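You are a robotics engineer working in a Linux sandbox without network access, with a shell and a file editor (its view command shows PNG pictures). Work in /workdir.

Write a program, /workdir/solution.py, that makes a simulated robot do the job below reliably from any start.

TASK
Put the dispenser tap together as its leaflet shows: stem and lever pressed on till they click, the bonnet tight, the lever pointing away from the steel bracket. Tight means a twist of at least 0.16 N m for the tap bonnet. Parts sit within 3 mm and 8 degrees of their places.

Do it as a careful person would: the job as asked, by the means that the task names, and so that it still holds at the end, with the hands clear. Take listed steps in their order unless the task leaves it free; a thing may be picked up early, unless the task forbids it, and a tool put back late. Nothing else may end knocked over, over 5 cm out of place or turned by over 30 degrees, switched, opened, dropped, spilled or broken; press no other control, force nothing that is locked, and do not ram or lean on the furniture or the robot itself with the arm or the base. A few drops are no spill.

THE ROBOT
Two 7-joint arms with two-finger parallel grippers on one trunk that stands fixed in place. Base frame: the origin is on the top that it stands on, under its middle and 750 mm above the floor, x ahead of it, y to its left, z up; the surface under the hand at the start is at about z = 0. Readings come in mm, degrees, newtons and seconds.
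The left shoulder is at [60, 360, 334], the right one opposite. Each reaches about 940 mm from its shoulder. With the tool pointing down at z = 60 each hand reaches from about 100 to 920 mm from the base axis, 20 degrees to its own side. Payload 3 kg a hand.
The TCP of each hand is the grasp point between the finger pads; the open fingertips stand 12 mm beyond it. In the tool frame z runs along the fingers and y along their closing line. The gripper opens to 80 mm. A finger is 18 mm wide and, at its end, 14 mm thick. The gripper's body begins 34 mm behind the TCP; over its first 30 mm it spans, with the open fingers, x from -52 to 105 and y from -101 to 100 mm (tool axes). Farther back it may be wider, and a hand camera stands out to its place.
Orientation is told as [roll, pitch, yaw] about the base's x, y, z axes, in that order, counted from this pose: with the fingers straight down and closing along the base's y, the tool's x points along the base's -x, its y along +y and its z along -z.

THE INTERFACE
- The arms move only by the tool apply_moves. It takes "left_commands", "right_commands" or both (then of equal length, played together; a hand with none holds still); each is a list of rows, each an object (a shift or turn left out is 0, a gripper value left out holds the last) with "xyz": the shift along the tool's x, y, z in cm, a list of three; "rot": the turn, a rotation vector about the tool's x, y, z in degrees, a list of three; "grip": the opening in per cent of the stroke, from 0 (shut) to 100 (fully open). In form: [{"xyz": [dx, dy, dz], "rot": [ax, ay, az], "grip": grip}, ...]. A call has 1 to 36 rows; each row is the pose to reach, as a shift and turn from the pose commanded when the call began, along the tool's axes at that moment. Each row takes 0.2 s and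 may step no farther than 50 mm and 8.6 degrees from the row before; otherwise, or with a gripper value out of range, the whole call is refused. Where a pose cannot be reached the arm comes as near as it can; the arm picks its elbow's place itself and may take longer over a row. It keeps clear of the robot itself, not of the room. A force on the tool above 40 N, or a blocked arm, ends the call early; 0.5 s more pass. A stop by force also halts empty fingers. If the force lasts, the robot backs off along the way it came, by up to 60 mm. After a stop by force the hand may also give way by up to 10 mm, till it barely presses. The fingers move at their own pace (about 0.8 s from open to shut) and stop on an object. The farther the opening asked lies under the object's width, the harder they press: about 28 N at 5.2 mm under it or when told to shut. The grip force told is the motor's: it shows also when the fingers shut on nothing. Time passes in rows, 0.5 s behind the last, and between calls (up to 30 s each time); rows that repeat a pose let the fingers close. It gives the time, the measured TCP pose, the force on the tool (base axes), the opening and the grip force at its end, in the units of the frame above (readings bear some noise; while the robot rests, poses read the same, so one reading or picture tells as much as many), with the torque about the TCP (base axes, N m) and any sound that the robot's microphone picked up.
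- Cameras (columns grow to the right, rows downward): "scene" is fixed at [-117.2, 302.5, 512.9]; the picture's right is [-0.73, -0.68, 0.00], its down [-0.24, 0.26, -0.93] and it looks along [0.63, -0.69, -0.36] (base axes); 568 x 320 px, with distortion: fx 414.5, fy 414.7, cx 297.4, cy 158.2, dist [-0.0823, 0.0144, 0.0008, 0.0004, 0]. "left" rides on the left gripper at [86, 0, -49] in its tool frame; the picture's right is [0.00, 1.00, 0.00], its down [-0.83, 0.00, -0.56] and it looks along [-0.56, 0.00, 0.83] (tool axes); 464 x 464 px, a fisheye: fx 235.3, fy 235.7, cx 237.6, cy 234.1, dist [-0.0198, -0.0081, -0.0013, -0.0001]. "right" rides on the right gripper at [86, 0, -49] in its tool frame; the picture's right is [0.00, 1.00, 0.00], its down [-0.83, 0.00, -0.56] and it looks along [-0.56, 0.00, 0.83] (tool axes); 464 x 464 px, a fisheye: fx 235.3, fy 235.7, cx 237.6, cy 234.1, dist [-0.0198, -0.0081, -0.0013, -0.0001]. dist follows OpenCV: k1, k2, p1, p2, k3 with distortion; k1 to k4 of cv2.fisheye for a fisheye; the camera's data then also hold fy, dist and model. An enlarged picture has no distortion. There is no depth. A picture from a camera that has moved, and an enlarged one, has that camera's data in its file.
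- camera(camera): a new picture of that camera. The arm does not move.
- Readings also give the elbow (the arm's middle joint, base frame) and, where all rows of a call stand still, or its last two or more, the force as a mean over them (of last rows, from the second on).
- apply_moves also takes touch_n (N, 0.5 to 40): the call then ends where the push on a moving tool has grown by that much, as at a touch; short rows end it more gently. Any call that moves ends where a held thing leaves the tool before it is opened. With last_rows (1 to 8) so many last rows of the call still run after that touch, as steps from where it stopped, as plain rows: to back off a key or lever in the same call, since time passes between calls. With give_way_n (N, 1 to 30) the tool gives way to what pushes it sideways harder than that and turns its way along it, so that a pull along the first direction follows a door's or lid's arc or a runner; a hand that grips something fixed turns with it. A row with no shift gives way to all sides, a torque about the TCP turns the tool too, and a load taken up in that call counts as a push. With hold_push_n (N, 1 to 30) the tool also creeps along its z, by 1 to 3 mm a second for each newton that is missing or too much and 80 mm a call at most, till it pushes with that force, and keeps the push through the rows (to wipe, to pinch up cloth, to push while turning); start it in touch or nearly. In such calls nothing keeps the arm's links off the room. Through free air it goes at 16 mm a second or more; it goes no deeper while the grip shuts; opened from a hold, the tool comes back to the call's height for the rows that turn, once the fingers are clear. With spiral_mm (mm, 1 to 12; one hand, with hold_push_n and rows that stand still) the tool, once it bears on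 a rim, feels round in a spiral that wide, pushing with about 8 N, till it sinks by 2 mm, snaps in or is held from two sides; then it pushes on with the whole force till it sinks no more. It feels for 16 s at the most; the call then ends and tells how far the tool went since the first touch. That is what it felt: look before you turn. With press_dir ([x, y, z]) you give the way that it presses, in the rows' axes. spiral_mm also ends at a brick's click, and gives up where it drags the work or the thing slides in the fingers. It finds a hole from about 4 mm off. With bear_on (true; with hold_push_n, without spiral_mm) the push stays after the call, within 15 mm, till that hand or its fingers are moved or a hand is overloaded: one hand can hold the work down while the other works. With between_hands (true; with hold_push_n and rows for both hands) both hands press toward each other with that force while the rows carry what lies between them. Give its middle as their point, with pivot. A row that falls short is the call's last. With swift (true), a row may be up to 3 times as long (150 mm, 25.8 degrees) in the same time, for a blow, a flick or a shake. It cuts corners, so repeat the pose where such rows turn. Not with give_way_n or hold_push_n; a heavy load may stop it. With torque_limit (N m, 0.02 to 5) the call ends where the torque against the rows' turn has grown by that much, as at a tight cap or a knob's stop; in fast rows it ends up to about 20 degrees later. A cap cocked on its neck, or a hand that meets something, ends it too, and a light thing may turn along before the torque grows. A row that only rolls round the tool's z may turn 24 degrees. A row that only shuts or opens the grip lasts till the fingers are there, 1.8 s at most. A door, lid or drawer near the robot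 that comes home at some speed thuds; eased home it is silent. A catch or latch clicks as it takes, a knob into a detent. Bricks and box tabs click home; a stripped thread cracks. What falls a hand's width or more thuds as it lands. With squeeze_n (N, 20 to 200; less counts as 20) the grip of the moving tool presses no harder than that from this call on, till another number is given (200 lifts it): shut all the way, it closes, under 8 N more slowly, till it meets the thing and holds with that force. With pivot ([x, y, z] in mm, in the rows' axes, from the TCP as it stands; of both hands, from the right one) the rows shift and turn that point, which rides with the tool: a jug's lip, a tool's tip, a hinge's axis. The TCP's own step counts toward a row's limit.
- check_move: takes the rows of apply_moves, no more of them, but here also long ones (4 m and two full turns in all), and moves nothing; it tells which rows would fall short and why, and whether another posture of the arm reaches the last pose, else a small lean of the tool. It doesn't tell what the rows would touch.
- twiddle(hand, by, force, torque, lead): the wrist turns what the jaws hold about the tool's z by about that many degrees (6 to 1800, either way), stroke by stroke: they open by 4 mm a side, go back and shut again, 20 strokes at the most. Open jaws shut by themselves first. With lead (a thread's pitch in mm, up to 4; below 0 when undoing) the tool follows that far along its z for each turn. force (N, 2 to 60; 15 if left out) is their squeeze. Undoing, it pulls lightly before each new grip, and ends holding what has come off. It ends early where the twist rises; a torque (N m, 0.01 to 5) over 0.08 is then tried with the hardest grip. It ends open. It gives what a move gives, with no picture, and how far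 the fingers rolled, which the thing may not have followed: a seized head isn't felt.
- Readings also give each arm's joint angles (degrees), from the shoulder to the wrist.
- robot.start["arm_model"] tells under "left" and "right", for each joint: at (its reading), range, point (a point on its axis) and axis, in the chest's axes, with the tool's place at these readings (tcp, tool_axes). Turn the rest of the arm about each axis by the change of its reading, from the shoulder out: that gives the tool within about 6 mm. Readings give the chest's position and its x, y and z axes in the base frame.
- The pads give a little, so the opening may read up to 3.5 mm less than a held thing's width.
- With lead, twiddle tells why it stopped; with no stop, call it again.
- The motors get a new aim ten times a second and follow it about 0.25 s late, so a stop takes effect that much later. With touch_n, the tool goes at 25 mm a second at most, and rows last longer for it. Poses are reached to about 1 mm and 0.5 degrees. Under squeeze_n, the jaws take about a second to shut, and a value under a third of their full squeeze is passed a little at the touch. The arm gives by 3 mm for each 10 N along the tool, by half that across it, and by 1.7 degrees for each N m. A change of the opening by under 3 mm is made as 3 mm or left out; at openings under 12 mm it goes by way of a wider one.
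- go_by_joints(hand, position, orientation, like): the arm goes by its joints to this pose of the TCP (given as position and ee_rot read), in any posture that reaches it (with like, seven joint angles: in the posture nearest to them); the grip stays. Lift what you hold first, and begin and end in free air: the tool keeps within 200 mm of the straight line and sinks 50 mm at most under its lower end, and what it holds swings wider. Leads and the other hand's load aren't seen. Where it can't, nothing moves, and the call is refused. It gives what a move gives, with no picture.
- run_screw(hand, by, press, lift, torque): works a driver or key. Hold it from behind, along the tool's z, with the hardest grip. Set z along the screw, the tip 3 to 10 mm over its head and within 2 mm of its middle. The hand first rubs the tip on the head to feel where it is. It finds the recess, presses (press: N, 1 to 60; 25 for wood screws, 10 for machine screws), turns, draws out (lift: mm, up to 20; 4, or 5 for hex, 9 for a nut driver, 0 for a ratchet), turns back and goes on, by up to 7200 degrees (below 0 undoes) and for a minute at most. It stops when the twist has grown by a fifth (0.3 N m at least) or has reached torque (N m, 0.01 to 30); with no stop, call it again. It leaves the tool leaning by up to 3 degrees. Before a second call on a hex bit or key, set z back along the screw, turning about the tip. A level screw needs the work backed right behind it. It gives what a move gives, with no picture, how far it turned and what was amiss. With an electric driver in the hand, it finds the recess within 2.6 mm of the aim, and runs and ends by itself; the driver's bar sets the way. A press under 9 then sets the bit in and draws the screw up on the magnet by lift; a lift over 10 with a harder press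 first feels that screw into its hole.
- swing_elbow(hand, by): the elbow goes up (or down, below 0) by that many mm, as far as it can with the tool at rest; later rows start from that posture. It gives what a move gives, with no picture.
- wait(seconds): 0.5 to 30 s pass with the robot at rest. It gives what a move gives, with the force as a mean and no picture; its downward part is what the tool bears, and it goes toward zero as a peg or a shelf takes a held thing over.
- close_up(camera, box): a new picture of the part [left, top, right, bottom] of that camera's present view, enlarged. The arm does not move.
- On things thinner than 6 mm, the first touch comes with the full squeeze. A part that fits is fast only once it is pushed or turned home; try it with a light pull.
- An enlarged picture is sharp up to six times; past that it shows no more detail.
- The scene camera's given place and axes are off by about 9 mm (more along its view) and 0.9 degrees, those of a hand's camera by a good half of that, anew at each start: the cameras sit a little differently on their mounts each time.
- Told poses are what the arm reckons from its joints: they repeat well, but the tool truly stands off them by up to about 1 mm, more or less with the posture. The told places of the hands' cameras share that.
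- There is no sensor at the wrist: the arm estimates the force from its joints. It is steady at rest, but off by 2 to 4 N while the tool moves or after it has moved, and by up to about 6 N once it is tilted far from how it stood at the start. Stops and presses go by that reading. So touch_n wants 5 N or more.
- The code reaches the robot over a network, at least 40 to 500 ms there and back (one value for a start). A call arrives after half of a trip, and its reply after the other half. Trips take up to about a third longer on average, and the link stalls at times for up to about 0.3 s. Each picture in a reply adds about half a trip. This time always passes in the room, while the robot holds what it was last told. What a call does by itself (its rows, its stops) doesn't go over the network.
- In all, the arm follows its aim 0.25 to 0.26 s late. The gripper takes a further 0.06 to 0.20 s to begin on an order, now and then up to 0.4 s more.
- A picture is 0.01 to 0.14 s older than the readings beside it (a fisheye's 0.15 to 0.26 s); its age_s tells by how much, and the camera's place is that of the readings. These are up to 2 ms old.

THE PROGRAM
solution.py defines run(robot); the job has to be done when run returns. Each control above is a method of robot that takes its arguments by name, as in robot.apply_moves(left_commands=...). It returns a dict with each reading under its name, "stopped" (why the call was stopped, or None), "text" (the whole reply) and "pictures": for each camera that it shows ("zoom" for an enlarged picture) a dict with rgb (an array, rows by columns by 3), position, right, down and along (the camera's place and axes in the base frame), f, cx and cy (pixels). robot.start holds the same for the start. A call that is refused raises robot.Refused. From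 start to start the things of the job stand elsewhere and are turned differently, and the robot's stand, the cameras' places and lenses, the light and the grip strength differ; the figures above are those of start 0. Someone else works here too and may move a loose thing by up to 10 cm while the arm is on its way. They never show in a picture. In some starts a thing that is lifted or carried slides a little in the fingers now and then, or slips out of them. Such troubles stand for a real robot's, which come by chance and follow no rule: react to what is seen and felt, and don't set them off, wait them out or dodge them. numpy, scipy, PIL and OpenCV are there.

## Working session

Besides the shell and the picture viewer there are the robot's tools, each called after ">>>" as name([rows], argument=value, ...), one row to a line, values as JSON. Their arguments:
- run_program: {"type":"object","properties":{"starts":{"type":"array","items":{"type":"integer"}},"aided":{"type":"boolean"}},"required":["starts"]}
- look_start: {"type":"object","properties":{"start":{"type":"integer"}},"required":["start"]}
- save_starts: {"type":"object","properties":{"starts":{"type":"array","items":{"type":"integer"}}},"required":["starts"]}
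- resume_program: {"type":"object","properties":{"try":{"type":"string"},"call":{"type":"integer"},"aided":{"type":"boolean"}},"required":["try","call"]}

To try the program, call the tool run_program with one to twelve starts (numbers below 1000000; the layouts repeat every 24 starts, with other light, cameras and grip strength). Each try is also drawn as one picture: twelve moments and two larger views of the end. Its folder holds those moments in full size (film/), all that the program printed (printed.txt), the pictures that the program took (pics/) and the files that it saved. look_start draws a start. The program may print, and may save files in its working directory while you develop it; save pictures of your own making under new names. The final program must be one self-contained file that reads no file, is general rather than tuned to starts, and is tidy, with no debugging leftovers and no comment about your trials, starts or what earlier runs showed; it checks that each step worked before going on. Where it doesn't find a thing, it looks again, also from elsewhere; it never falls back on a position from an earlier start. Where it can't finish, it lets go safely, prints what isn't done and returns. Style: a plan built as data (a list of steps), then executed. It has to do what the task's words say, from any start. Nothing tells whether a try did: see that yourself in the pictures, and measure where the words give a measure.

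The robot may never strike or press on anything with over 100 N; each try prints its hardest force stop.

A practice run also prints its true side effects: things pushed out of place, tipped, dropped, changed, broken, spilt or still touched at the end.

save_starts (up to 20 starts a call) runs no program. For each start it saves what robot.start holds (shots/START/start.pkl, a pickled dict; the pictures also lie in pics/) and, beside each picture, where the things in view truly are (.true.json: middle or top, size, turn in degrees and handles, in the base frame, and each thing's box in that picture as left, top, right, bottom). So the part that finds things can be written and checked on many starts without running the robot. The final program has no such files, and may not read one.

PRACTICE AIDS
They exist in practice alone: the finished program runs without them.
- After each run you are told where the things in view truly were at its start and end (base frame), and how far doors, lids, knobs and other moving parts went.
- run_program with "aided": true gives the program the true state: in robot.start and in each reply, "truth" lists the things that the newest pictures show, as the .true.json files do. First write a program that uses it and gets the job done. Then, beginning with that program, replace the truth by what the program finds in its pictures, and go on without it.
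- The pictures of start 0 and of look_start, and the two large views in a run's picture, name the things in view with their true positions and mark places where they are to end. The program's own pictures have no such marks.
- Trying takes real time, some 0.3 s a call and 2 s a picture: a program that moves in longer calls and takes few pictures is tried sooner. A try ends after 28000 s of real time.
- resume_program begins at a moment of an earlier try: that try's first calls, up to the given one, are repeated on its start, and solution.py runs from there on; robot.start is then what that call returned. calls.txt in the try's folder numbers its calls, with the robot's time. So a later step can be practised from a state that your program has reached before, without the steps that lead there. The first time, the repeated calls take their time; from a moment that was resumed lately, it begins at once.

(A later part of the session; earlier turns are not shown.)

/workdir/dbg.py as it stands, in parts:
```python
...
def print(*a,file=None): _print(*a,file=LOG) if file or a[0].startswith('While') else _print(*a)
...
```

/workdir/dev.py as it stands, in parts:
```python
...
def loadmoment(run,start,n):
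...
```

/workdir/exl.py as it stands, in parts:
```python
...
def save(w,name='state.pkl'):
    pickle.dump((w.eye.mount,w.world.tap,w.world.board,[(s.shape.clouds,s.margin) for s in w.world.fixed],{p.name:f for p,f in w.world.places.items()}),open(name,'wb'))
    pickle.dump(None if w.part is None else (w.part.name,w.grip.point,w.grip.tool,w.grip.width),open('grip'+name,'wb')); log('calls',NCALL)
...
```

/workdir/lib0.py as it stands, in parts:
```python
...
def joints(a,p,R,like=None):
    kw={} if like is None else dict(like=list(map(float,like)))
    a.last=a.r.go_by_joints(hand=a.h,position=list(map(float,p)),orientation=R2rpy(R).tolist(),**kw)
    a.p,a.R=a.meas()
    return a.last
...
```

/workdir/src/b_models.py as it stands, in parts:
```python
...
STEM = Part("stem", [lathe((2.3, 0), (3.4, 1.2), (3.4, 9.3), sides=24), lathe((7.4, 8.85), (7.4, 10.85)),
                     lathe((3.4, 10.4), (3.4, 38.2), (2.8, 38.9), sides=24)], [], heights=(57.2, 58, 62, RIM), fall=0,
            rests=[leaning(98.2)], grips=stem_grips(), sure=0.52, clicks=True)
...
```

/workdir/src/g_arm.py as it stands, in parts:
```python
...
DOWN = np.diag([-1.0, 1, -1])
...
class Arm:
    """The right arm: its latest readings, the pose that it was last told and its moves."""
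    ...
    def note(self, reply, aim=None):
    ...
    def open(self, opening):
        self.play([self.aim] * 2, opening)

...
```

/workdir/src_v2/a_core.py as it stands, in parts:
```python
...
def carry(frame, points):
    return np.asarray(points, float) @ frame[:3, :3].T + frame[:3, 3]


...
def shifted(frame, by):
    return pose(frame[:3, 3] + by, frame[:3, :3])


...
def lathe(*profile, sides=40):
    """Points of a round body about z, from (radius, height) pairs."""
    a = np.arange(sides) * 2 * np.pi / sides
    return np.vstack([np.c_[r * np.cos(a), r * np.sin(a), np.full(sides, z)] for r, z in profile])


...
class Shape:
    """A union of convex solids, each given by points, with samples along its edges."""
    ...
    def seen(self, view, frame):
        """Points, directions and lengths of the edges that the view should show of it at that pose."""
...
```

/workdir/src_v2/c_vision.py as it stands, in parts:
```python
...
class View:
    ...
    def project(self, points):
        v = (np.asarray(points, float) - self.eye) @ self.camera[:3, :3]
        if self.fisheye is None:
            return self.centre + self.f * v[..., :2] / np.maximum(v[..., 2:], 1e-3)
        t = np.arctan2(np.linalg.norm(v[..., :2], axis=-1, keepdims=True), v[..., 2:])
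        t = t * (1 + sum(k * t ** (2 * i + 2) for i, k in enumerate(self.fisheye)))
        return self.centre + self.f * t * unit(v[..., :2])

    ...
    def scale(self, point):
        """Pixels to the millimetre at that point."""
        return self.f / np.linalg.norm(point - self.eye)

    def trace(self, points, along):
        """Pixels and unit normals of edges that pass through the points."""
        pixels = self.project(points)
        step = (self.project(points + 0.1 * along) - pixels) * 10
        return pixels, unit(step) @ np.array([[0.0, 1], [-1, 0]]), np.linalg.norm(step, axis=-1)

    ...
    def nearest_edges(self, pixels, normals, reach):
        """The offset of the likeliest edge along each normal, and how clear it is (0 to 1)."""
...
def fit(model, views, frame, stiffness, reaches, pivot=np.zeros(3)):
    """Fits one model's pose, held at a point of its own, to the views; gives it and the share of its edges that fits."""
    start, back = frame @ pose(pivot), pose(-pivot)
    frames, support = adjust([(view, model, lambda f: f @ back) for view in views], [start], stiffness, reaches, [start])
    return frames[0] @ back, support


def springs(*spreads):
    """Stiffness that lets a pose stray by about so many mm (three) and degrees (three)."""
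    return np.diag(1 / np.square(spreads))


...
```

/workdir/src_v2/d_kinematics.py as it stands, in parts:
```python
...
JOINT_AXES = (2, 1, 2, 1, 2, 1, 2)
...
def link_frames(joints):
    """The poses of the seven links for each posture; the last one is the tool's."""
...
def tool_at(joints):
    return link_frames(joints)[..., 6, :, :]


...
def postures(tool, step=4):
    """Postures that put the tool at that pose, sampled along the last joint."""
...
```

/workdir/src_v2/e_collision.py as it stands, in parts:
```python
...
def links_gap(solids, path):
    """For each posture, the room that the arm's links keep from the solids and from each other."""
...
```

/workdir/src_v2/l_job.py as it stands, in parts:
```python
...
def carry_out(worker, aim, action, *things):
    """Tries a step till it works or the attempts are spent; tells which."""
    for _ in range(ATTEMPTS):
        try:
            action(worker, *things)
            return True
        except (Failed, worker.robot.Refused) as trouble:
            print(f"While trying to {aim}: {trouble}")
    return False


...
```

```bash
cd /workdir && cat > t11.py <<'E'
from dev import *
import re
def sv(q):
    frames=link_frames(np.array(q,float)); axes=frames[np.arange(7),:3,JOINT_AXES]
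    J=np.c_[np.cross(axes,frames[6,:3,3]-frames[:,:3,3])/300,axes].T
    return np.linalg.svd(J)[1][-1]
R=[[70.6,9.8,-86.1,157,-73.2,23.9,19.5],[65.3,16.4,-84.9,157.5,-82.1,16.4,19.7],[97.2,-23.2,-92.2,154.5,-28.8,61.3,18.7],[-14.1,6.3,33.2,153.2,112,18.6,18.4],[11.6,-80.5,35,168,12.3,-23.1,43.5],[-39.3,-14.8,76.1,127.4,95.8,2.9,-51.2],[51.4,-0.6,-84.1,159.3,-99,-21.4,78.5],[60,23,-83.7,158,-90.9,8.9,19.9]]
for q in R:
    F=link_frames(np.array(q)); print(q,'sv %.3f'%sv(q),'self %.0f'%links_gap([],np.array([q]))[0],'elbow',F[3,:3,3].round(),'wrist',F[5,:3,3].round(),'tool',F[6,:3,3].round(), Rotation.from_matrix(F[6,:3,:3]@DOWN).as_euler('xyz',degrees=True).round())
A=[]
for f in sorted(glob.glob('runs/02*/log.txt')):
    for l in open(f):
        m=re.match(r'#\d+ t\d+ go .*?\] (\[.*?\]).* dev (\d+)',l)
        if m: A.append(eval(m.group(1)))
S=np.array([sv(q) for q in A]); print(len(S),np.percentile(S,[0,0.5,1,2,5,10,25,50]).round(3))
for i in np.argsort(S)[:10]: print(A[i],round(S[i],3))
A=np.array(A)
for q in R:
    d=abs((A-q)[:,3:]).max(1); print(q,[A[i].tolist() for i in np.argsort(d)[:3]])
E
OMP_NUM_THREADS=1 python3 t11.py
```

```text
[70.6, 9.8, -86.1, 157, -73.2, 23.9, 19.5] sv 0.107 self 29 elbow [ 157. -331.  644.] wrist [ 357. -444.  325.] tool [ 428. -503.  120.] [-33.  15.  31.]
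[65.3, 16.4, -84.9, 157.5, -82.1, 16.4, 19.7] sv 0.156 self 22 elbow [ 175. -307.  635.] wrist [ 347. -465.  319.] tool [ 414. -525.  113.] [-33.  19.  37.]
[97.2, -23.2, -92.2, 154.5, -28.8, 61.3, 18.7] sv 0.213 self 40 elbow [ 158. -476.  623.] wrist [ 381. -333.  334.] tool [ 342. -315.  113.] [-0. 31. 15.]
[-14.1, 6.3, 33.2, 153.2, 112, 18.6, 18.4] sv 0.198 self 40 elbow [ 171. -341.  641.] wrist [ 371. -252.  314.] tool [ 444. -231.  103.] [  10.   34. -106.]
[11.6, -80.5, 35, 168, 12.3, -23.1, 43.5] sv 0.362 self 40 elbow [-244. -374.  453.] wrist [ 105. -208.  523.] tool [ 233. -101.  675.] [ 140.  -61. -109.]
[-39.3, -14.8, 76.1, 127.4, 95.8, 2.9, -51.2] sv 0.106 self 40 elbow [  63. -259.  645.] wrist [378. -72. 504.] tool [579. -55. 403.] [ 37. -47. -15.]
[51.4, -0.6, -84.1, 159.3, -99, -21.4, 78.5] sv 0.058 self 12 elbow [ 127. -407.  650.] wrist [ 309. -519.  320.] tool [ 422. -406.  163.] [ 14. -24. -11.]
[60, 23, -83.7, 158, -90.9, 8.9, 19.9] sv 0.126 self 18 elbow [ 197. -287.  621.] wrist [ 334. -487.  313.] tool [ 388. -542.  101.] [-30.  23.  44.]
1045 [0.01 0.02 0.03 0.04 0.07 0.09 0.13 0.22]
[0, 4, 4, 150, -105, -12, 73] 0.012
[29, 19, -67, 158, -87, -10, -58] 0.014
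[55, 6, -44, 155, -75, -11, -7] 0.014
[10, 3, 14, 151, -76, -8, -31] 0.017
[42, 4, -30, 152, 117, -12, -101] 0.018
[93, 1, -89, 159, -21, 28, 68] 0.018
[98, 0, -90, 155, -37, 27, 62] 0.018
[-18, 4, 13, 153, 85, -8, -1] 0.019
[14, -3, 24, 158, -148, -9, 56] 0.022
[-2, 4, 21, 150, -118, -13, -48] 0.024
[70.6, 9.8, -86.1, 157, -73.2, 23.9, 19.5] [[66, -1, -74, 156, -57, 38, 19], [57, 19, -79, 158, -90, 13, 21], [51, 7, -62, 155, -66, 6, 5]]
[65.3, 16.4, -84.9, 157.5, -82.1, 16.4, 19.7] [[57, 19, -79, 158, -90, 13, 21], [41, 26, -64, 148, -94, 20, 20], [-7, -7, 6, 164, -94, 18, 32]]
[97.2, -23.2, -92.2, 154.5, -28.8, 61.3, 18.7] [[88, -20, -81, 155, -24, 62, 16], [-95, 28, 82, 155, -20, 70, 28], [3, -14, 16, 144, -40, 64, 24]]
[-14.1, 6.3, 33.2, 153.2, 112, 18.6, 18.4] [[-88, -2, 78, 154, 117, 15, 18], [-96, -13, 100, 158, 114, 11, 17], [9, 10, 2, 156, 108, 23, 26]]
[11.6, -80.5, 35, 168, 12.3, -23.1, 43.5] [[152, 12, -135, 168, 21, -17, 29], [36, -47, -2, 164, 36, -11, 52], [-35, 11, 13, 159, 9, 2, 20]]
[-39.3, -14.8, 76.1, 127.4, 95.8, 2.9, -51.2] [[48, -6, -24, 144, 108, 3, -69], [-93, -28, 121, 147, 78, 18, -56], [-95, -11, 114, 148, 104, -5, -64]]
[51.4, -0.6, -84.1, 159.3, -99, -21.4, 78.5] [[0, 4, 4, 150, -105, -12, 73], [120, -9, -123, 154, -116, -4, 70], [30, 6, -55, 144, -80, -16, 64]]
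[60, 23, -83.7, 158, -90.9, 8.9, 19.9] [[57, 19, -79, 158, -90, 13, 21], [41, 28, -66, 151, -99, 14, 20], [41, 26, -64, 148, -94, 20, 20]]
```

```bash
cd /workdir && cat > p_ref.py <<'E'

np.set_printoptions(suppress=True,linewidth=200,precision=1)
def run(robot):
    arm=Arm(robot); q0=arm.joints.copy(); print('q0',q0)
    def go(q,like=True,lift=0,tool=None):
        tool=shifted(tool_at(q),lift*Z) if tool is None else tool; o=Rotation.from_matrix(tool[:3,:3]@DOWN).as_euler('xyz',degrees=True)
        try:
            arm.note(robot.go_by_joints(hand='right',position=tool[:3,3].tolist(),orientation=o.tolist(),**({'like':q.tolist()} if like else {})))
            return True
        except robot.Refused as e: return False
    g=np.array([70.6,9.8,-86.1,157,-73.2,23.9,19.5]); G=tool_at(g)
    P=postures(G,2); d=abs(P-g).max(1)
    for q in P[np.argsort(d)[:9]]:
        ok=go(q); print('manifold',q,ok,arm.joints if ok else '')
        if ok: print('   back',go(q0))
    for f in (0.6,0.7,0.8,0.9,1.0,1.2,1.5):
        q=q0+f*(g-q0); ok=go(q); print('chain',f,q,ok,arm.joints if ok else '')
    print('back',go(q0),arm.joints)
    print('like q0',go(q0,tool=G),arm.joints)
    print('back',go(q0),arm.joints)
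E
cat src/a_core.py src/b_models.py src/c_vision.py src/d_kinematics.py src/e_collision.py src/g_arm.py p_ref.py > solution.py
```

```text
(no output)
```

>>> resume_program(try="025_start3", call=50)

```text
start 3: the program ran to its end; ended at 72 s after 19 calls; force stops 0; side effects: tap seal is still touched; picture: runs/027_start3/film.png
truly, at the start (base frame, mm): seal cup middle [236.0, -573.0, 10.0], turned 128.0 degrees; tap spring middle [455.0, -338.0, 6.0], turned 5.0 degrees; valve stem middle [269.0, -313.0, 6.0], turned -10.0 degrees; tap bonnet middle [454.0, -540.0, 10.0], turned 10.0 degrees; blue tap lever middle [337.0, -576.0, 11.0], turned -151.0 degrees; mill spindle middle [403.0, -95.0, 68.0], turned -90.0 degrees; mill spring middle [403.0, 13.0, 20.0], turned -90.0 degrees; spring collar middle [403.0, -41.0, 18.0], turned -90.0 degrees; grind ring middle [406.0, 67.0, 21.0], turned -90.0 degrees; thumb nut middle [346.0, 9.0, 21.0], turned -90.0 degrees; thumb nut middle [346.0, -44.0, 21.0], turned -90.0 degrees; cone burr middle [342.0, 65.0, 23.0], turned -90.0 degrees; hand mill leaflet middle [642.0, 230.0, 133.0], turned -90.0 degrees; mill parts board middle [348.0, -15.0, 11.0], turned -90.0 degrees; domed nut middle [346.0, -98.0, 23.0], turned -90.0 degrees; tap parts board middle [348.0, -495.0, 13.0], turned -90.0 degrees
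truly, at the end (base frame, mm): seal cup middle [237.0, -571.0, 55.0], turned 120.0 degrees; tap spring middle [455.0, -338.0, 6.0], turned 5.0 degrees; valve stem middle [269.0, -313.0, 6.0], turned -10.0 degrees; tap bonnet middle [454.0, -540.0, 10.0], turned 10.0 degrees; blue tap lever middle [306.0, -583.0, 11.0], turned -149.0 degrees; tap parts board middle [321.0, -503.0, 13.0], turned -97.0 degrees; hand mill leaflet middle [642.0, 230.0, 133.0], turned -90.0 degrees; mill case middle [333.0, 200.0, 69.0], turned -90.0 degrees; dispenser tap leaflet middle [624.0, -409.0, 133.0], turned -86.0 degrees; ring burr middle [423.0, 355.0, 9.0], turned -90.0 degrees; grind ring middle [406.0, 67.0, 21.0], turned -90.0 degrees; cone burr middle [342.0, 65.0, 23.0], turned -90.0 degrees
q0 [  44.    42.8  -80.   159.6 -117.5  -13.6   20.4]
manifold [ 71.2  10.8 -86.6 157.1 -72.3  23.   19. ] False 
manifold [ 67.2   6.1 -82.9 156.6 -76.2  27.3  21. ] False 
manifold [ 72.6  14.4 -87.7 157.6 -68.8  19.9  17. ] False 
manifold [ 73.5  17.1 -88.3 158.1 -65.6  17.5  15. ] False 
manifold [ 74.1  19.3 -88.5 158.5 -62.5  15.6  13. ] False 
manifold [ 74.6  21.2 -88.7 159.  -59.6  14.   11. ] False 
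manifold [ 75.1  22.8 -88.7 159.4 -56.7  12.7   9. ] False 
manifold [ 75.5  24.2 -88.6 159.8 -53.9  11.6   7. ] False 
manifold [ 75.8  25.4 -88.5 160.2 -51.1  10.7   5. ] False 
chain 0.6 [ 60.   23.  -83.7 158.  -90.9   8.9  19.9] True [ 59.5  21.6 -83.3 158.1 -91.1  10.   19.5]
chain 0.7 [ 62.6  19.7 -84.3 157.8 -86.5  12.7  19.8] True [ 62.7  20.4 -84.3 157.8 -86.8  12.   20.4]
chain 0.8 [ 65.3  16.4 -84.9 157.5 -82.1  16.4  19.7] True [ 65.2  15.6 -84.9 157.6 -82.   16.9  19.5]
chain 0.9 [ 67.9  13.1 -85.5 157.3 -77.6  20.1  19.6] True [ 67.9  13.9 -85.3 157.3 -77.7  19.5  20.1]
chain 1.0 [ 70.6   9.8 -86.1 157.  -73.2  23.9  19.5] True [ 70.5   9.6 -86.1 157.  -73.7  24.   20. ]
chain 1.2 [ 75.9   3.2 -87.3 156.5 -64.3  31.4  19.3] True [ 73.9   1.8 -85.5 156.4 -65.6  32.4  20.1]
chain 1.5 [ 83.9  -6.7 -89.1 155.7 -51.1  42.6  19.1] True [ 81.3  -3.9 -86.2 156.1 -48.   40.6  16.7]
back False [ 81.3  -3.9 -86.2 156.1 -48.   40.6  16.7]
like q0 True [ 26.9   1.2 -42.9 156.3 -79.7  31.7  22.4]
back True [  44.2   42.9  -80.4  160.1 -115.6  -13.5   18.2]
```

```bash
cd /workdir && for f in runs/02[2-5]_start*/log.txt; do echo "== $f"; grep -E "PICK stem|held stem|INTAP stem|While.*stem" $f | sed 's/  */ /g; s/az .* sup/sup/; s/ goal.*//; s/held stem mid//; s/While trying to//' | cut -c1-170 | uniq; done | head -150
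```

```text
== runs/022_start16/log.txt
== runs/023_start16/log.txt
PICK stem cost 9 point [ 0. 0. 27.] w 6.8 pitch 80 lean 18
 o8  [ 399.5 -289.3 6. ] tilt 99.1 sup 0.77 point [-2.4 -0. 10.5] moved [-2.8 0.1 1.2] [-0. -0.9 -0.2] TRUE [400.0, -292.0, 7.0] tilt 98
 o9  [ 336.6 -214.2 121.1] tilt 0.4 sup 0.84 point [-2.5 -0. 10.5] moved [-0.2 0. 0. ] [-0. -0.4 -0.1] TRUE [337.0, -214.0, 124.0] tilt 1
 o10  [ 337.2 -213.5 98.4] tilt 0.3 sup 0.83 point [-2.5 -0. 10.5] moved [ 0.1 0. -0. ] [-0. 0.1 -0.1] TRUE [338.0, -214.0, 101.0] tilt 1
 o11 INTAP stem [ 0. 0.4 56.4] tilt 0.3 yaw 179.5 sup 0.76 TRUE [338.0, -214.0, 77.0] tilt 0
== runs/024_start0/log.txt
== runs/024_start1/log.txt
PICK stem cost 31 point [ 0. 0. 27.] w 6.8 pitch -90 lean 8
 o9  [ 433.8 -289.7 6.4] tilt 98.2 sup 0.79 point [ 4.8 -0. 8.7] moved [5. 0.5 0.3] [ 0. -0.2 0.5] TRUE [434.0, -290.0, 6.0] tilt 97
 o10  [ 454.3 -437.3 50.9] tilt 98.2 sup 0.85 point [ 4.8 -0. 8.7] moved [ 0. -0. -0.1] [ 0. -0.1 0. ] TRUE [454.0, -437.0, 51.0] tilt 97
PICK stem cost 7 point [ 0. 0. 27.] w 6.8 pitch 85 lean 13
 o13  [ 462.5 -435.8 6.2] tilt 98.6 sup 0.77 point [ 0.7 -0. 9. ] moved [ 0.1 -0.4 0. ] [-0. -0.3 -0. ] TRUE [462.0, -436.0, 6.0] tilt 98
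 o14  [ 338.3 -314.3 121.3] tilt 0.1 sup 0.87 point [0.7 0. 9. ] moved [-0. 0.1 -0. ] [-0. 0.1 -0.1] TRUE [338.0, -314.0, 122.0] tilt 0
 o15  [ 338.6 -314.3 97.4] tilt 0.1 sup 0.82 point [0.7 0. 9. ] moved [-0. 0. -0.] [-0. -0.1 -0.1] TRUE [338.0, -314.0, 98.0] tilt 0
 o16 INTAP stem [ 0.1 0.2 57.2] tilt 0.3 yaw 178.9 sup 0.80 TRUE [338.0, -314.0, 77.0] tilt 0
== runs/024_start2/log.txt
PICK stem cost 33 point [ 0. 0. 27.] w 6.8 pitch 115 lean 17
 o8  [ 413.5 -605.7 6.5] tilt 99.5 sup 0.83 point [-0.8 0. 9.1] moved [-0.9 -0.2 -0.5] [-0.2 -1.3 0.4] TRUE [414.0, -606.0, 7.0] tilt 99
 o9  [ 420.2 -525.1 50.8] tilt 98.0 sup 0.83 point [-0.8 0. 9.1] moved [ 0. -0. -0.1] [-0. 0.1 0. ] TRUE [420.0, -525.0, 51.0] tilt 98
PICK stem cost 5 point [ 0. 0. 27.] w 6.8 pitch 85 lean 13
 o12  [ 422. -524.9 5.9] tilt 99.3 sup 0.74 point [-1.9 -0.1 10. ] moved [-2.3 -0. 1. ] [-0. -1. -0.1] TRUE [420.0, -525.0, 6.0] tilt 98
 o13 INTAP stem [-1.9 5.4 59.8] tilt 15.5 yaw -176.7 sup 0.27 TRUE [419.0, -321.0, 6.0] tilt 98
 o14 INTAP stem [-3.9 -6.1 57.6] tilt 17.4 yaw 177.6 sup 0.22 TRUE [419.0, -321.0, 6.0] tilt 98
 o15 INTAP stem [-2.9 2.8 60. ] tilt 19.2 yaw -179.6 sup 0.32 TRUE [419.0, -321.0, 6.0] tilt 98
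 o16 INTAP stem [-4. -6.3 57.7] tilt 18.2 yaw 177.4 sup 0.22 TRUE [419.0, -321.0, 6.0] tilt 98
 o17 INTAP stem [-2.3 2.7 60.2] tilt 17.7 yaw -178.5 sup 0.30 TRUE [419.0, -321.0, 6.0] tilt 98
 o18 INTAP stem [-2.8 -4.4 56.1] tilt 15.1 yaw 177.8 sup 0.24 TRUE [419.0, -321.0, 6.0] tilt 98
 o19 INTAP stem [ 0.8 3.8 59.5] tilt 5.1 yaw -179.0 sup 0.23 TRUE [419.0, -321.0, 6.0] tilt 98
 o20 INTAP stem [-3.8 -6.1 57.5] tilt 17.4 yaw 177.4 sup 0.22 TRUE [419.0, -321.0, 6.0] tilt 98
 o21 INTAP stem [-2.2 -4.6 58.2] tilt 18.2 yaw 175.5 sup 0.33 TRUE [419.0, -321.0, 6.0] tilt 98
 o22 INTAP stem [-4. -6.2 58.1] tilt 18.0 yaw 176.8 sup 0.26 TRUE [419.0, -321.0, 6.0] tilt 98
 o23 INTAP stem [-2.5 -4.3 57.5] tilt 17.5 yaw 175.2 sup 0.31 TRUE [419.0, -321.0, 6.0] tilt 98
 o24 INTAP stem [-4. 4.7 57.6] tilt 16.4 yaw -176.2 sup 0.21 TRUE [419.0, -321.0, 6.0] tilt 98
== runs/024_start3/log.txt
PICK stem cost 15 point [ 0. 0. 27.] w 6.8 pitch 90 lean 8
 o8  [ 262.3 -316.5 5.5] tilt 104.0 sup 0.62 point [-6.8 -0.2 11.2] moved [-6.6 -0.1 2.2] [ 0. -5.8 -0.2] TRUE [267.0, -313.0, 7.0] tilt 100
 o9  [ 439.7 -194.5 50.8] tilt 98.8 sup 0.72 point [-6.8 -0.2 11.4] moved [0. 0. 0.1] [-0. -0.5 0.1] TRUE [443.0, -200.0, 53.0] tilt 95
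PICK stem cost 7 point [ 0. 0. 27.] w 6.8 pitch 90 lean 8
PICK stem cost 20 point [ 0. 0. 31.] w 6.8 pitch 95 lean 3
 o13  [ 442.4 -200.4 6.4] tilt 99.3 sup 0.82 point [-0.1 -0.1 8.4] moved [-0. 0.1 -0. ] [ 0. -1. -0.3] TRUE [443.0, -201.0, 6.0] tilt 98
 o14  [ 440. -195. 51.4] tilt 97.7 sup 0.77 point [-0.1 -0.1 8.2] moved [-0. -0. -0.2] [ 0. 0.6 -0.1] TRUE [440.0, -196.0, 51.0] tilt 97
PICK stem cost 7 point [ 0. 0. 27.] w 6.8 pitch 90 lean 8
 o17  [ 439. -190. 5.6] tilt 99.2 sup 0.74 point [-5.5 -0.1 10.6] moved [-5. -0.9 1.5] [ 0. -1. -0.] TRUE [441.0, -195.0, 7.0] tilt 96
 o18  [ 338.5 -315.6 121.5] tilt 0.3 sup 0.82 point [-5.5 -0.2 10.6] moved [ 0.1 -0. 0. ] [ 0. -0.2 -0. ] TRUE [337.0, -318.0, 127.0] tilt 3
 o19  [ 338.2 -314.7 98.2] tilt 0.3 sup 0.79 point [-5.5 -0.2 10.6] moved [ 0. -0. 0.] [ 0. 0.1 -0. ] TRUE [337.0, -317.0, 103.0] tilt 3
 o20 INTAP stem [-0. -0. 56.8] tilt 0.1 yaw 179.5 sup 0.89 TRUE [339.0, -315.0, 77.0] tilt 0
== runs/024_start4/log.txt
PICK stem cost 62 point [0. 0. 9.9] w 14.8 rough pitch 120 lean 22
 o20  [ 446.3 -310.8 6.1] tilt 98.0 sup 0.25 point [ 0.6 -0.4 8.4] moved [ 0.1 -0.2 0.1] [ 0.1 0.1 -0.2] TRUE [445.0, -308.0, 6.0] tilt 99
== runs/024_start5/log.txt
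PICK stem cost 6 point [ 0. 0. 27.] w 6.8 pitch 85 lean 13
 o8  [ 461.9 -272.1 6.4] tilt 100.1 sup 0.83 point [-0.2 -0. 9.8] moved [-0.1 0.8 -0.1] [-0. -1.9 -0.2] TRUE [459.0, -273.0, 6.0] tilt 99
 o9  [ 338.5 -213.9 122.5] tilt 0.2 sup 0.81 point [-0.3 0. 9.8] moved [-0.1 0. -0. ] [ 0. -0.2 0. ] TRUE [338.0, -215.0, 124.0] tilt 1
 o10  [ 338.6 -213.6 98.9] tilt 0.2 sup 0.83 point [-0.3 0. 9.8] moved [-0. -0. -0.] [ 0. -0. 0.1] TRUE [338.0, -214.0, 101.0] tilt 1
 o11 INTAP stem [-0.1 0.2 57. ] tilt 0.9 yaw 179.7 sup 0.86 TRUE [338.0, -215.0, 77.0] tilt 1
== runs/025_start0/log.txt
PICK stem cost 26 point [ 0. 0. 27.] w 6.8 pitch -105 lean 7
 o8  [ 382.7 -580.3 6.4] tilt 98.4 sup 0.64 point [3.4 0.1 7.8] moved [ 2.7 0.1 -0.7] [0. 0. 0.] TRUE [383.0, -581.0, 7.0] tilt 92
 o9  [ 399.7 -540.3 52.3] tilt 91.2 sup 0.59 point [ 3.4 -0. 5.7] moved [ 0. -0. -2.1] [ 0. -7.1 0.1] TRUE [399.0, -540.0, 52.0] tilt 91
PICK stem cost 5 point [ 0. 0. 27.] w 6.8 pitch 85 lean 13
 o12  [ 394.4 -538.5 5.9] tilt 99.4 sup 0.64 point [-2.7 -0.1 10. ] moved [-3.4 -0.1 1.2] [-0. -1.2 -0. ] TRUE [398.0, -537.0, 7.0] tilt 98
 o13  [ 337.6 -314.2 110.7] tilt 0.6 sup 0.85 point [-2.5 0. 10.1] moved [0.2 0.1 0.1] [ 0. -0.5 0.1] TRUE [338.0, -315.0, 113.0] tilt 1
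 o14  [ 337.4 -314.2 99.7] tilt 0.2 sup 0.83 point [-2.5 -0. 10.1] moved [ 0.1 -0. 0. ] [0. 0. 0.] TRUE [338.0, -315.0, 102.0] tilt 1
 o15 INTAP stem [ 0.1 0.3 57.8] tilt 0.2 yaw 179.3 sup 0.82 TRUE [338.0, -314.0, 77.0] tilt 0
 put the lever on the stem, pointing away from the bracket: the lever is not in the fingers
== runs/025_start2/log.txt
PICK stem cost 33 point [ 0. 0. 27.] w 6.8 pitch 115 lean 17
 o8  [ 409. -602. 7.3] tilt 101.1 sup 0.56 point [-8.1 0.1 6.5] moved [-6.5 0.1 -2.8] [ 0.1 -2.9 -0.1] TRUE [413.0, -606.0, 11.0] tilt 100
 o9  [ 430.4 -560.6 51.1] tilt 98.9 sup 0.72 point [-8.1 -0.2 6.6] moved [ 0. -0.3 0.1] [-0.1 -0.7 0.1] TRUE [425.0, -560.0, 56.0] tilt 97
PICK stem cost 6 point [ 0. 0. 27.] w 6.8 pitch 90 lean 8
PICK stem cost 4 point [ 0. 0. 27.] w 6.8 pitch 85 lean 13
 o13  [ 423.1 -559.4 5.8] tilt 100.2 sup 0.76 point [-2.4 -0.1 10.4] moved [-2. -0.1 1.1] [-0. -1.9 -0. ] TRUE [420.0, -559.0, 6.0] tilt 98
 o14  [ 288. -365.3 110.6] tilt 0.1 sup 0.80 point [-2.3 -0. 10.4] moved [0.2 0.1 0. ] [-0. -0.1 -0. ] TRUE [289.0, -366.0, 113.0] tilt 2
 o15  [ 287.9 -365.2 99.2] tilt 0.1 sup 0.82 point [-2.2 -0. 10.4] moved [0. 0. 0.] [-0. 0.1 -0. ] TRUE [289.0, -366.0, 102.0] tilt 2
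 o16 INTAP stem [-0. 0.3 56.9] tilt 0.2 yaw 179.4 sup 0.86 TRUE [288.0, -364.0, 77.0] tilt 0
== runs/025_start3/log.txt
PICK stem cost 12 point [ 0. 0. 27.] w 6.8 pitch 90 lean 8
 o20  [ 268.8 -312.6 4.5] tilt 86.5 sup 0.59 point [-0.4 0.2 8.7] moved [0.1 0.1 0.1] [ 0. 11.7 0.2] TRUE [267.0, -313.0, 7.0] tilt 100
 o21  [ 338.7 -317.2 103.7] tilt 15.8 sup 0.64 point [-7.2 -0.1 10.4] moved [-6.7 -0.3 1.7] [ 0.1 -15.9 -0.2] TRUE [339.0, -318.0, 109.0] tilt 13
 put the stem into the seal cup: there is no clear way for the arm
 o22  [ 369.8 -195.2 52.2] tilt 102.9 sup 0.78 point [-7.1 -0.1 10.5] moved [ 0. -0. 0.1] [ 0. -0.4 -0. ] TRUE [372.0, -199.0, 54.0] tilt 100
== runs/025_start4/log.txt
PICK stem cost 48 point [ 0. 0. 27.] w 6.8 pitch 135 lean 37
 put the stem into the seal cup: the stem is not in the fingers
PICK stem cost 33 point [ 0. 0. 27.] w 6.8 pitch -85 lean 13
 o10  [ 444.1 -291.8 6.4] tilt 98.8 sup 0.76 point [-6.3 0.1 7.4] moved [-5.7 0.1 -1.5] [-0. 0.4 0.1] TRUE [445.0, -293.0, 6.0] tilt 98
 o11  [ 219.8 -124.6 50.9] tilt 98.4 sup 0.92 point [-6.3 0. 7.5] moved [ 0. -0.1 0. ] [-0. 0.1 0.1] TRUE [219.0, -125.0, 50.0] tilt 98
PICK stem cost 9 point [ 0. 0. 27.] w 6.8 pitch 75 lean 23
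 o14  [ 226.1 -122.6 3.8] tilt 81.8 sup 0.42 point [-2.6 0.2 12.2] moved [-3.7 0.2 1.7] [ 0.1 16.5 0.2] TRUE [222.0, -126.0, 8.0] tilt 93
 o15  [ 338.2 -214.9 110.3] tilt 0.1 sup 0.72 point [-2.6 0.1 12.2] moved [ 0. -0.1 0. ] [0.1 0.2 0.1] TRUE [341.0, -218.0, 115.0] tilt 12
 o16  [ 338.6 -214.5 99. ] tilt 0.5 sup 0.71 point [-2.6 0. 12.2] moved [0. 0. 0.] [0.1 0.4 0.1] TRUE [342.0, -218.0, 104.0] tilt 12
 o17 INTAP stem None TRUE [280.0, -175.0, 6.0] tilt 98
 o18 INTAP stem None TRUE [280.0, -175.0, 6.0] tilt 98
 put the stem into the seal cup: the stem does not sit in the tap
PICK stem cost 7 point [ 0. 0. 27.] w 6.8 pitch 85 lean 13
 put the stem into the seal cup: the arm met something on its way
PICK stem cost 7 point [ 0. 0. 27.] w 6.8 pitch 85 lean 13
 put the stem into the seal cup: the arm met something on its way
PICK stem cost 7 point [ 0. 0. 27.] w 6.8 pitch 85 lean 13
 put the stem into the seal cup: the arm met something on its way
PICK stem cost 7 point [ 0. 0. 27.] w 6.8 pitch 85 lean 13
 put the stem into the seal cup: the arm met something on its way
PICK stem cost 7 point [ 0. 0. 27.] w 6.8 pitch 85 lean 13
 put the stem into the seal cup: the arm met something on its way
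== runs/025_start5/log.txt
PICK stem cost 8 point [ 0. 0. 27.] w 6.8 pitch 85 lean 13
 o8  [ 467.9 -273.6 6.3] tilt 102.7 sup 0.63 point [-6.8 0.1 11.3] moved [-6.5 0.1 1.8] [-0. -4.4 -0.2] TRUE [462.0, -274.0, 7.0] tilt 100
 o9  [ 338.5 -214.3 110.3] tilt 0.7 sup 0.82 point [-6.8 0.2 11.3] moved [0.1 0. 0. ] [-0. -0.9 0.1] TRUE [339.0, -217.0, 116.0] tilt 3
 o10  [ 338.8 -213.9 99.1] tilt 0.1 sup 0.81 point [-6.7 0.2 11.4] moved [0.1 0. 0. ] [-0. -0.1 0. ] TRUE [339.0, -216.0, 104.0] tilt 4
 o11 INTAP stem [-0.1 0.3 56.5] tilt 0.1 yaw -179.9 sup 0.75 TRUE [338.0, -214.0, 77.0] tilt 0
== runs/025_start7/log.txt
PICK stem cost 43 point [-3.5 -4.6 24.7] w 30.826151010997798 rough pitch -115 lean 9
 o8  [ 333.3 -489.5 6.4] tilt 99.3 sup 0.89 point [-0.5 0. 7.4] moved [-0.3 0. -0.3] [ 0.9 0.6 -0.2] TRUE [333.0, -490.0, 6.0] tilt 99
 put the stem into the seal cup: the stem is not in the fingers
PICK stem cost 35 point [-2.8 -0. 19.1] w 39.135287474266185 rough pitch -127 lean 9
 o11  [ 458.5 -217. 6.9] tilt 97.9 sup 0.19 point [-8.7 -0.4 5.1] moved [-8.8 -0.4 -2.2] [-0.4 -0.1 0.2] TRUE [450.0, -219.0, 7.0] tilt 98
 o12  [250. -94.4 52.2] tilt 98.0 sup 0.95 point [ 0.1 -0.1 6.6] moved [-0. -0.1 -0.7] [-0.3 -0.1 0.3] TRUE [251.0, -95.0, 52.0] tilt 98
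PICK stem cost 7 point [ 0. 0. 27.] w 6.8 pitch 85 lean 13
 o15  [249.2 -88.6 5.7] tilt 100.5 sup 0.72 point [-6.1 -0.1 11.2] moved [-5.9 -0.1 2.1] [ 0. -2.3 0.1] TRUE [251.0, -95.0, 7.0] tilt 98
 o16  [ 338. -214.9 109.5] tilt 0.5 sup 0.82 point [-6. -0.1 11.2] moved [0.1 0. 0. ] [ 0. -0.5 0.1] TRUE [339.0, -217.0, 115.0] tilt 3
 o17  [ 338.2 -214.6 98.8] tilt 0.2 sup 0.71 point [-6. -0. 11.3] moved [0. 0. 0.] [-0. -0.1 -0.2] TRUE [339.0, -217.0, 104.0] tilt 3
 o18 INTAP stem [-0.1 0.1 57.2] tilt 0.3 yaw 179.6 sup 0.83 TRUE [338.0, -215.0, 77.0] tilt 0
```

```bash
cd /workdir && cat > t11.py <<'E'
from dev import *
ims=[]
for run,st,n in ((25,5,8),(25,5,10),(25,7,15),(25,7,17),(25,4,14),(25,4,15)):
    w,v,o=loadmoment(run,st,n); name,guess,point,gt,width,lifted=o['extra']
    p=carry(guess,point); print(v.scale(p),v.rgb.shape)
    im=v.rgb.astype(np.float32); u=v.project(p).astype(int); h=130
    c=np.pad(im,((200,200),(200,200),(0,0)),mode='edge')[u[1]+200-h:u[1]+200+h,u[0]+200-h*3//4:u[0]+200+h*3//4]
    c=(255*np.clip(c/np.percentile(c,97),0,1)**0.6).astype(np.uint8); ims.append(cv2.resize(c,None,fx=2,fy=2,interpolation=cv2.INTER_CUBIC))
Image.fromarray(np.vstack([np.hstack(ims[0::2]),np.hstack(ims[1::2])])).save('v/m1.png')
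E
OMP_NUM_THREADS=1 python3 t11.py
```

```text
9.545546752286473 (464, 464, 3)
6.444415801444981 (464, 464, 3)
9.481259331906301 (464, 464, 3)
6.62707717487773 (464, 464, 3)
10.577394696668582 (464, 464, 3)
12.690970486330484 (464, 464, 3)
```

View /workdir/v/m1.png

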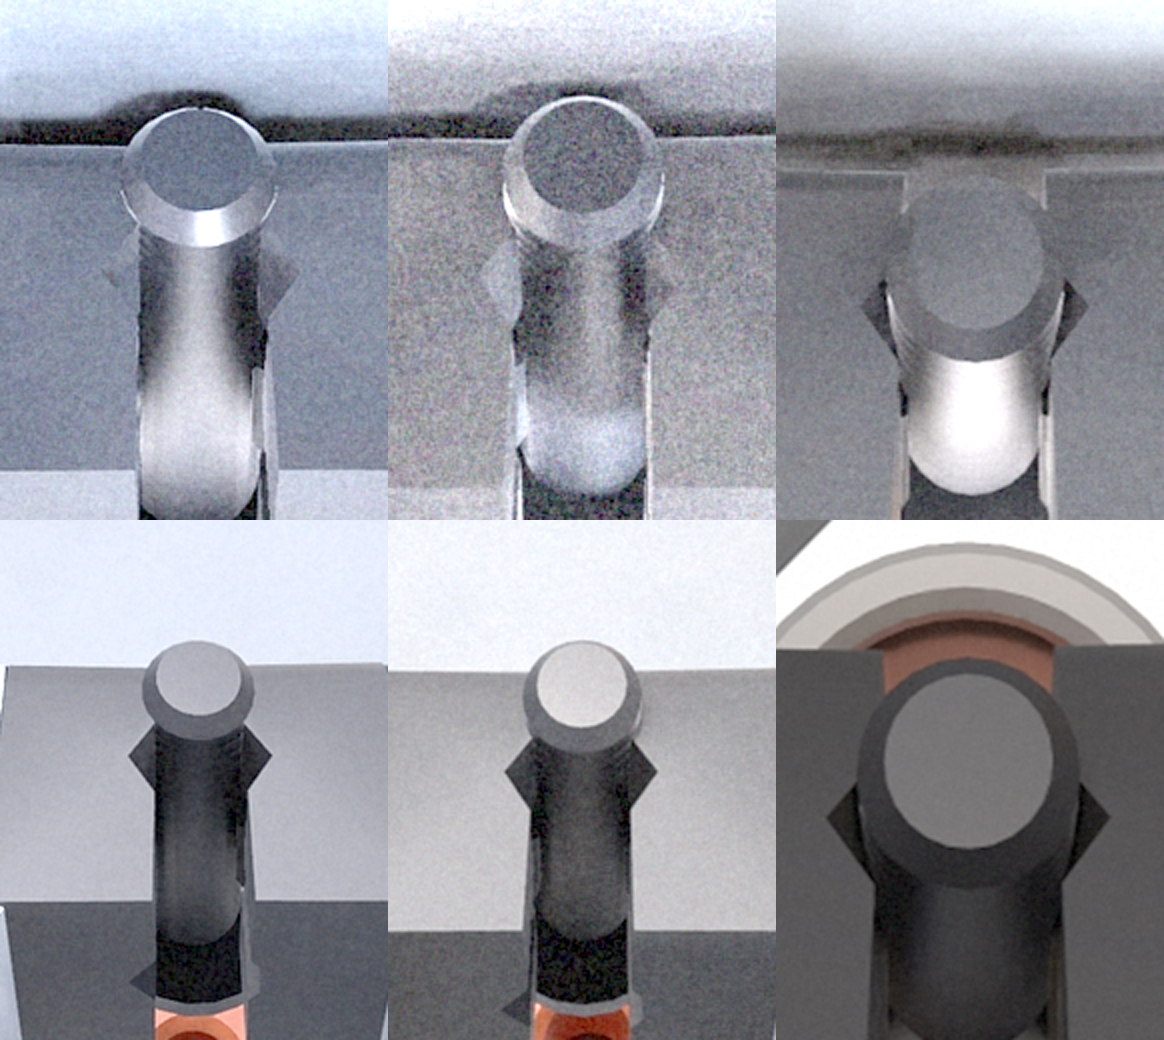

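```bash
cd /workdir && cat > t11.py <<'E'
from dev import *
ims=[]
for run,st,n in ((25,4,11),(25,7,12),(25,5,7),(25,2,12)):
    w,v,o=loadmoment(run,st,n); f=o['frames'][0]
    print(v.scale(f[:3,3]),o['label'])
    im=v.rgb.astype(np.float32); im=(255*np.clip(im/np.percentile(im,99),0,1)**0.6).astype(np.uint8)
    u=v.project(carry(f,STEM.shape.points)); c=((u.min(0)+u.max(0))/2).astype(int); h=int((u.max(0)-u.min(0)).max()/2+12)
    im=np.pad(im,((200,200),(200,200),(0,0)),mode='edge')[c[1]+200-h:c[1]+200+h,c[0]+200-h:c[0]+200+h]
    ims.append(cv2.resize(im,(560,560),interpolation=cv2.INTER_CUBIC))
Image.fromarray(np.vstack([np.hstack(ims[0::2]),np.hstack(ims[1::2])])).save('v/m1.png')
E
OMP_NUM_THREADS=1 python3 t11.py
```

```text
9.824474611133073 held 0.92
7.181229464704805 held 0.95
6.862542326174421 look 0.79
6.831455847968345 look 0.77
```

View /workdir/v/m1.png

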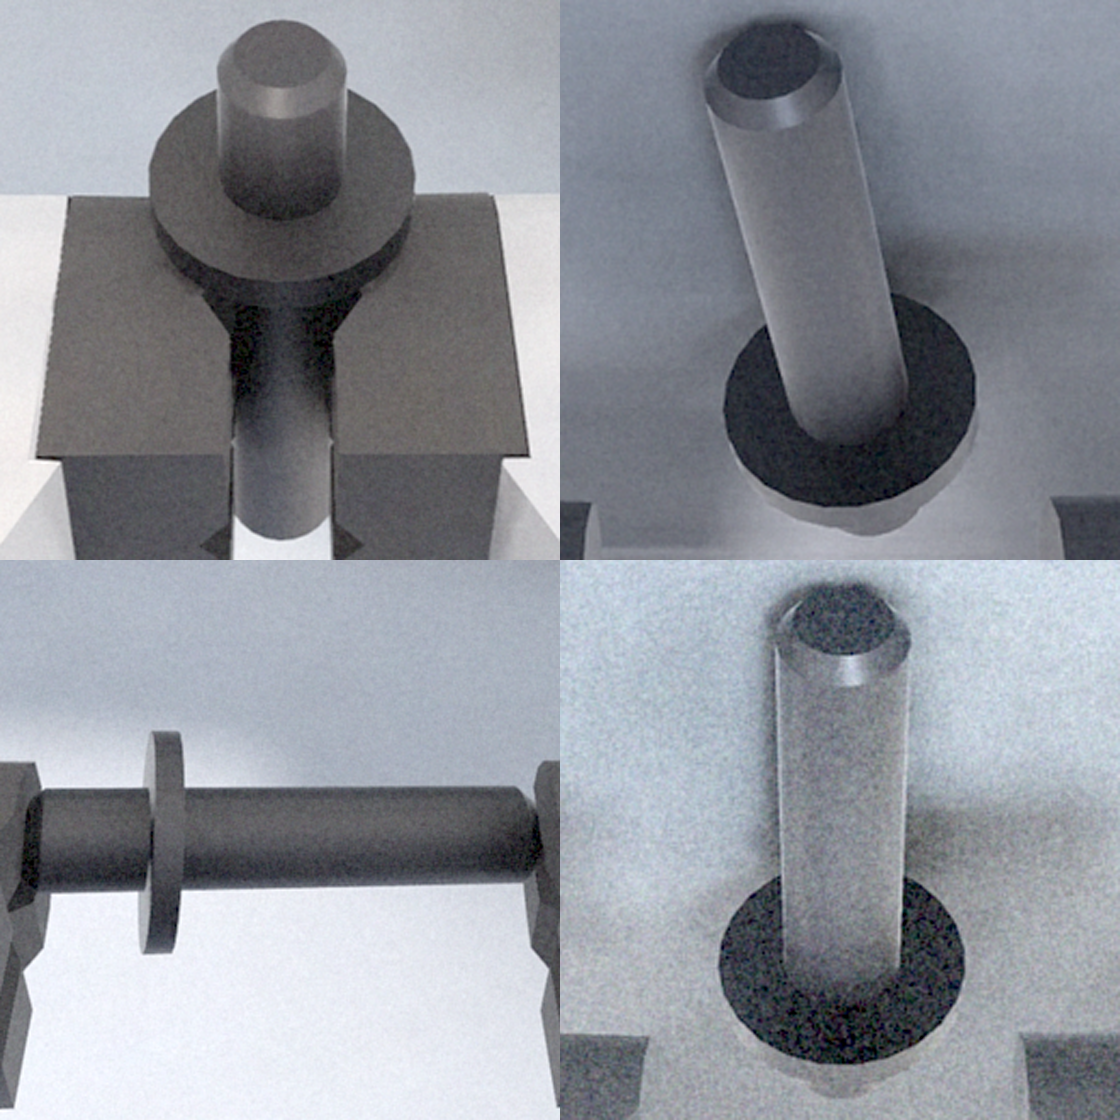

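```bash
cd /workdir && cat > t12.py <<'E'
from dev import *
import re
from scipy.optimize import minimize
cases=[]
for f in sorted(glob.glob('runs/02[45]_start*/log.txt')):
    run,st=int(f[5:8]),int(f.split('start')[1].split('/')[0])
    for l in open(f):
        m=re.match(r'\s+o(\d+) look stem .* sup (\S+)',l)
        if m and float(m.group(2))>0.7: cases.append((run,st,int(m.group(1))))
cases=cases[1::2]+[(25,4,11),(25,7,12),(24,1,10)]
D=[]
for c in cases:
    w,v,o=loadmoment(*c); D.append((v,o['frames'][0]))
print(len(D))
def model(p):
    rf,h,rs,top,rc,z0,z1,rf0,h0=p
    return Shape(lathe((rf0,0),(rs,h0),(rs,z0-0.03),sides=24),lathe((rc,z0),(rc,z1)),lathe((rs,z1+0.03),(rs,top-h),(rf,top),sides=24),spacing=0.8)
def score(p,refit=False):
    M=model(p); s=[]
    for i,(v,f) in enumerate(D):
        if refit: f,_=fit(M,[v],f,springs(3,3,0.3,1,1,5),[1,0.7,0.5,0.5],STEM.middle); D[i]=(v,f)
        own,along,length=M.seen(v,f); P=carry(f,own); px,n,st=v.trace(P,along@f[:3,:3].T); sc=v.scale(P.mean(0))
        off,clear=v.nearest_edges(px,n,0.6*sc); L=length*st/sc
        s.append((L*clear*np.exp(-0.5*(off/sc/0.13)**2)).sum()/L.sum())
    return np.mean(s)
p=np.array([2.4,1.3,3.4,39,7.4,8.85,10.85,2.4,1.3])
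for it in range(5):
    best=score(p,True)
    for k in range(len(p)):
        for d in (0.16,-0.16,0.06,-0.06):
            for _ in range(3):
                q=p.copy(); q[k]+=d; s=score(q)
                if s>best: best,p=s,q
                else: break
    print(p,round(best,3),flush=True)
E
OMP_NUM_THREADS=1 timeout 550 python3 t12.py
```

```text
25
[ 2.56  1.24  3.46 39.06  7.46  8.79 10.91  2.56  1.24] 0.701
[ 2.56  1.3   3.52 39.06  7.46  8.79 10.91  2.56  1.24] 0.728
[ 2.56  1.24  3.52 39.06  7.46  8.79 10.91  2.56  1.24] 0.741
[ 2.56  1.24  3.52 39.06  7.46  8.79 10.91  2.56  1.24] 0.744
[ 2.56  1.24  3.52 39.06  7.46  8.79 10.91  2.56  1.24] 0.745
```

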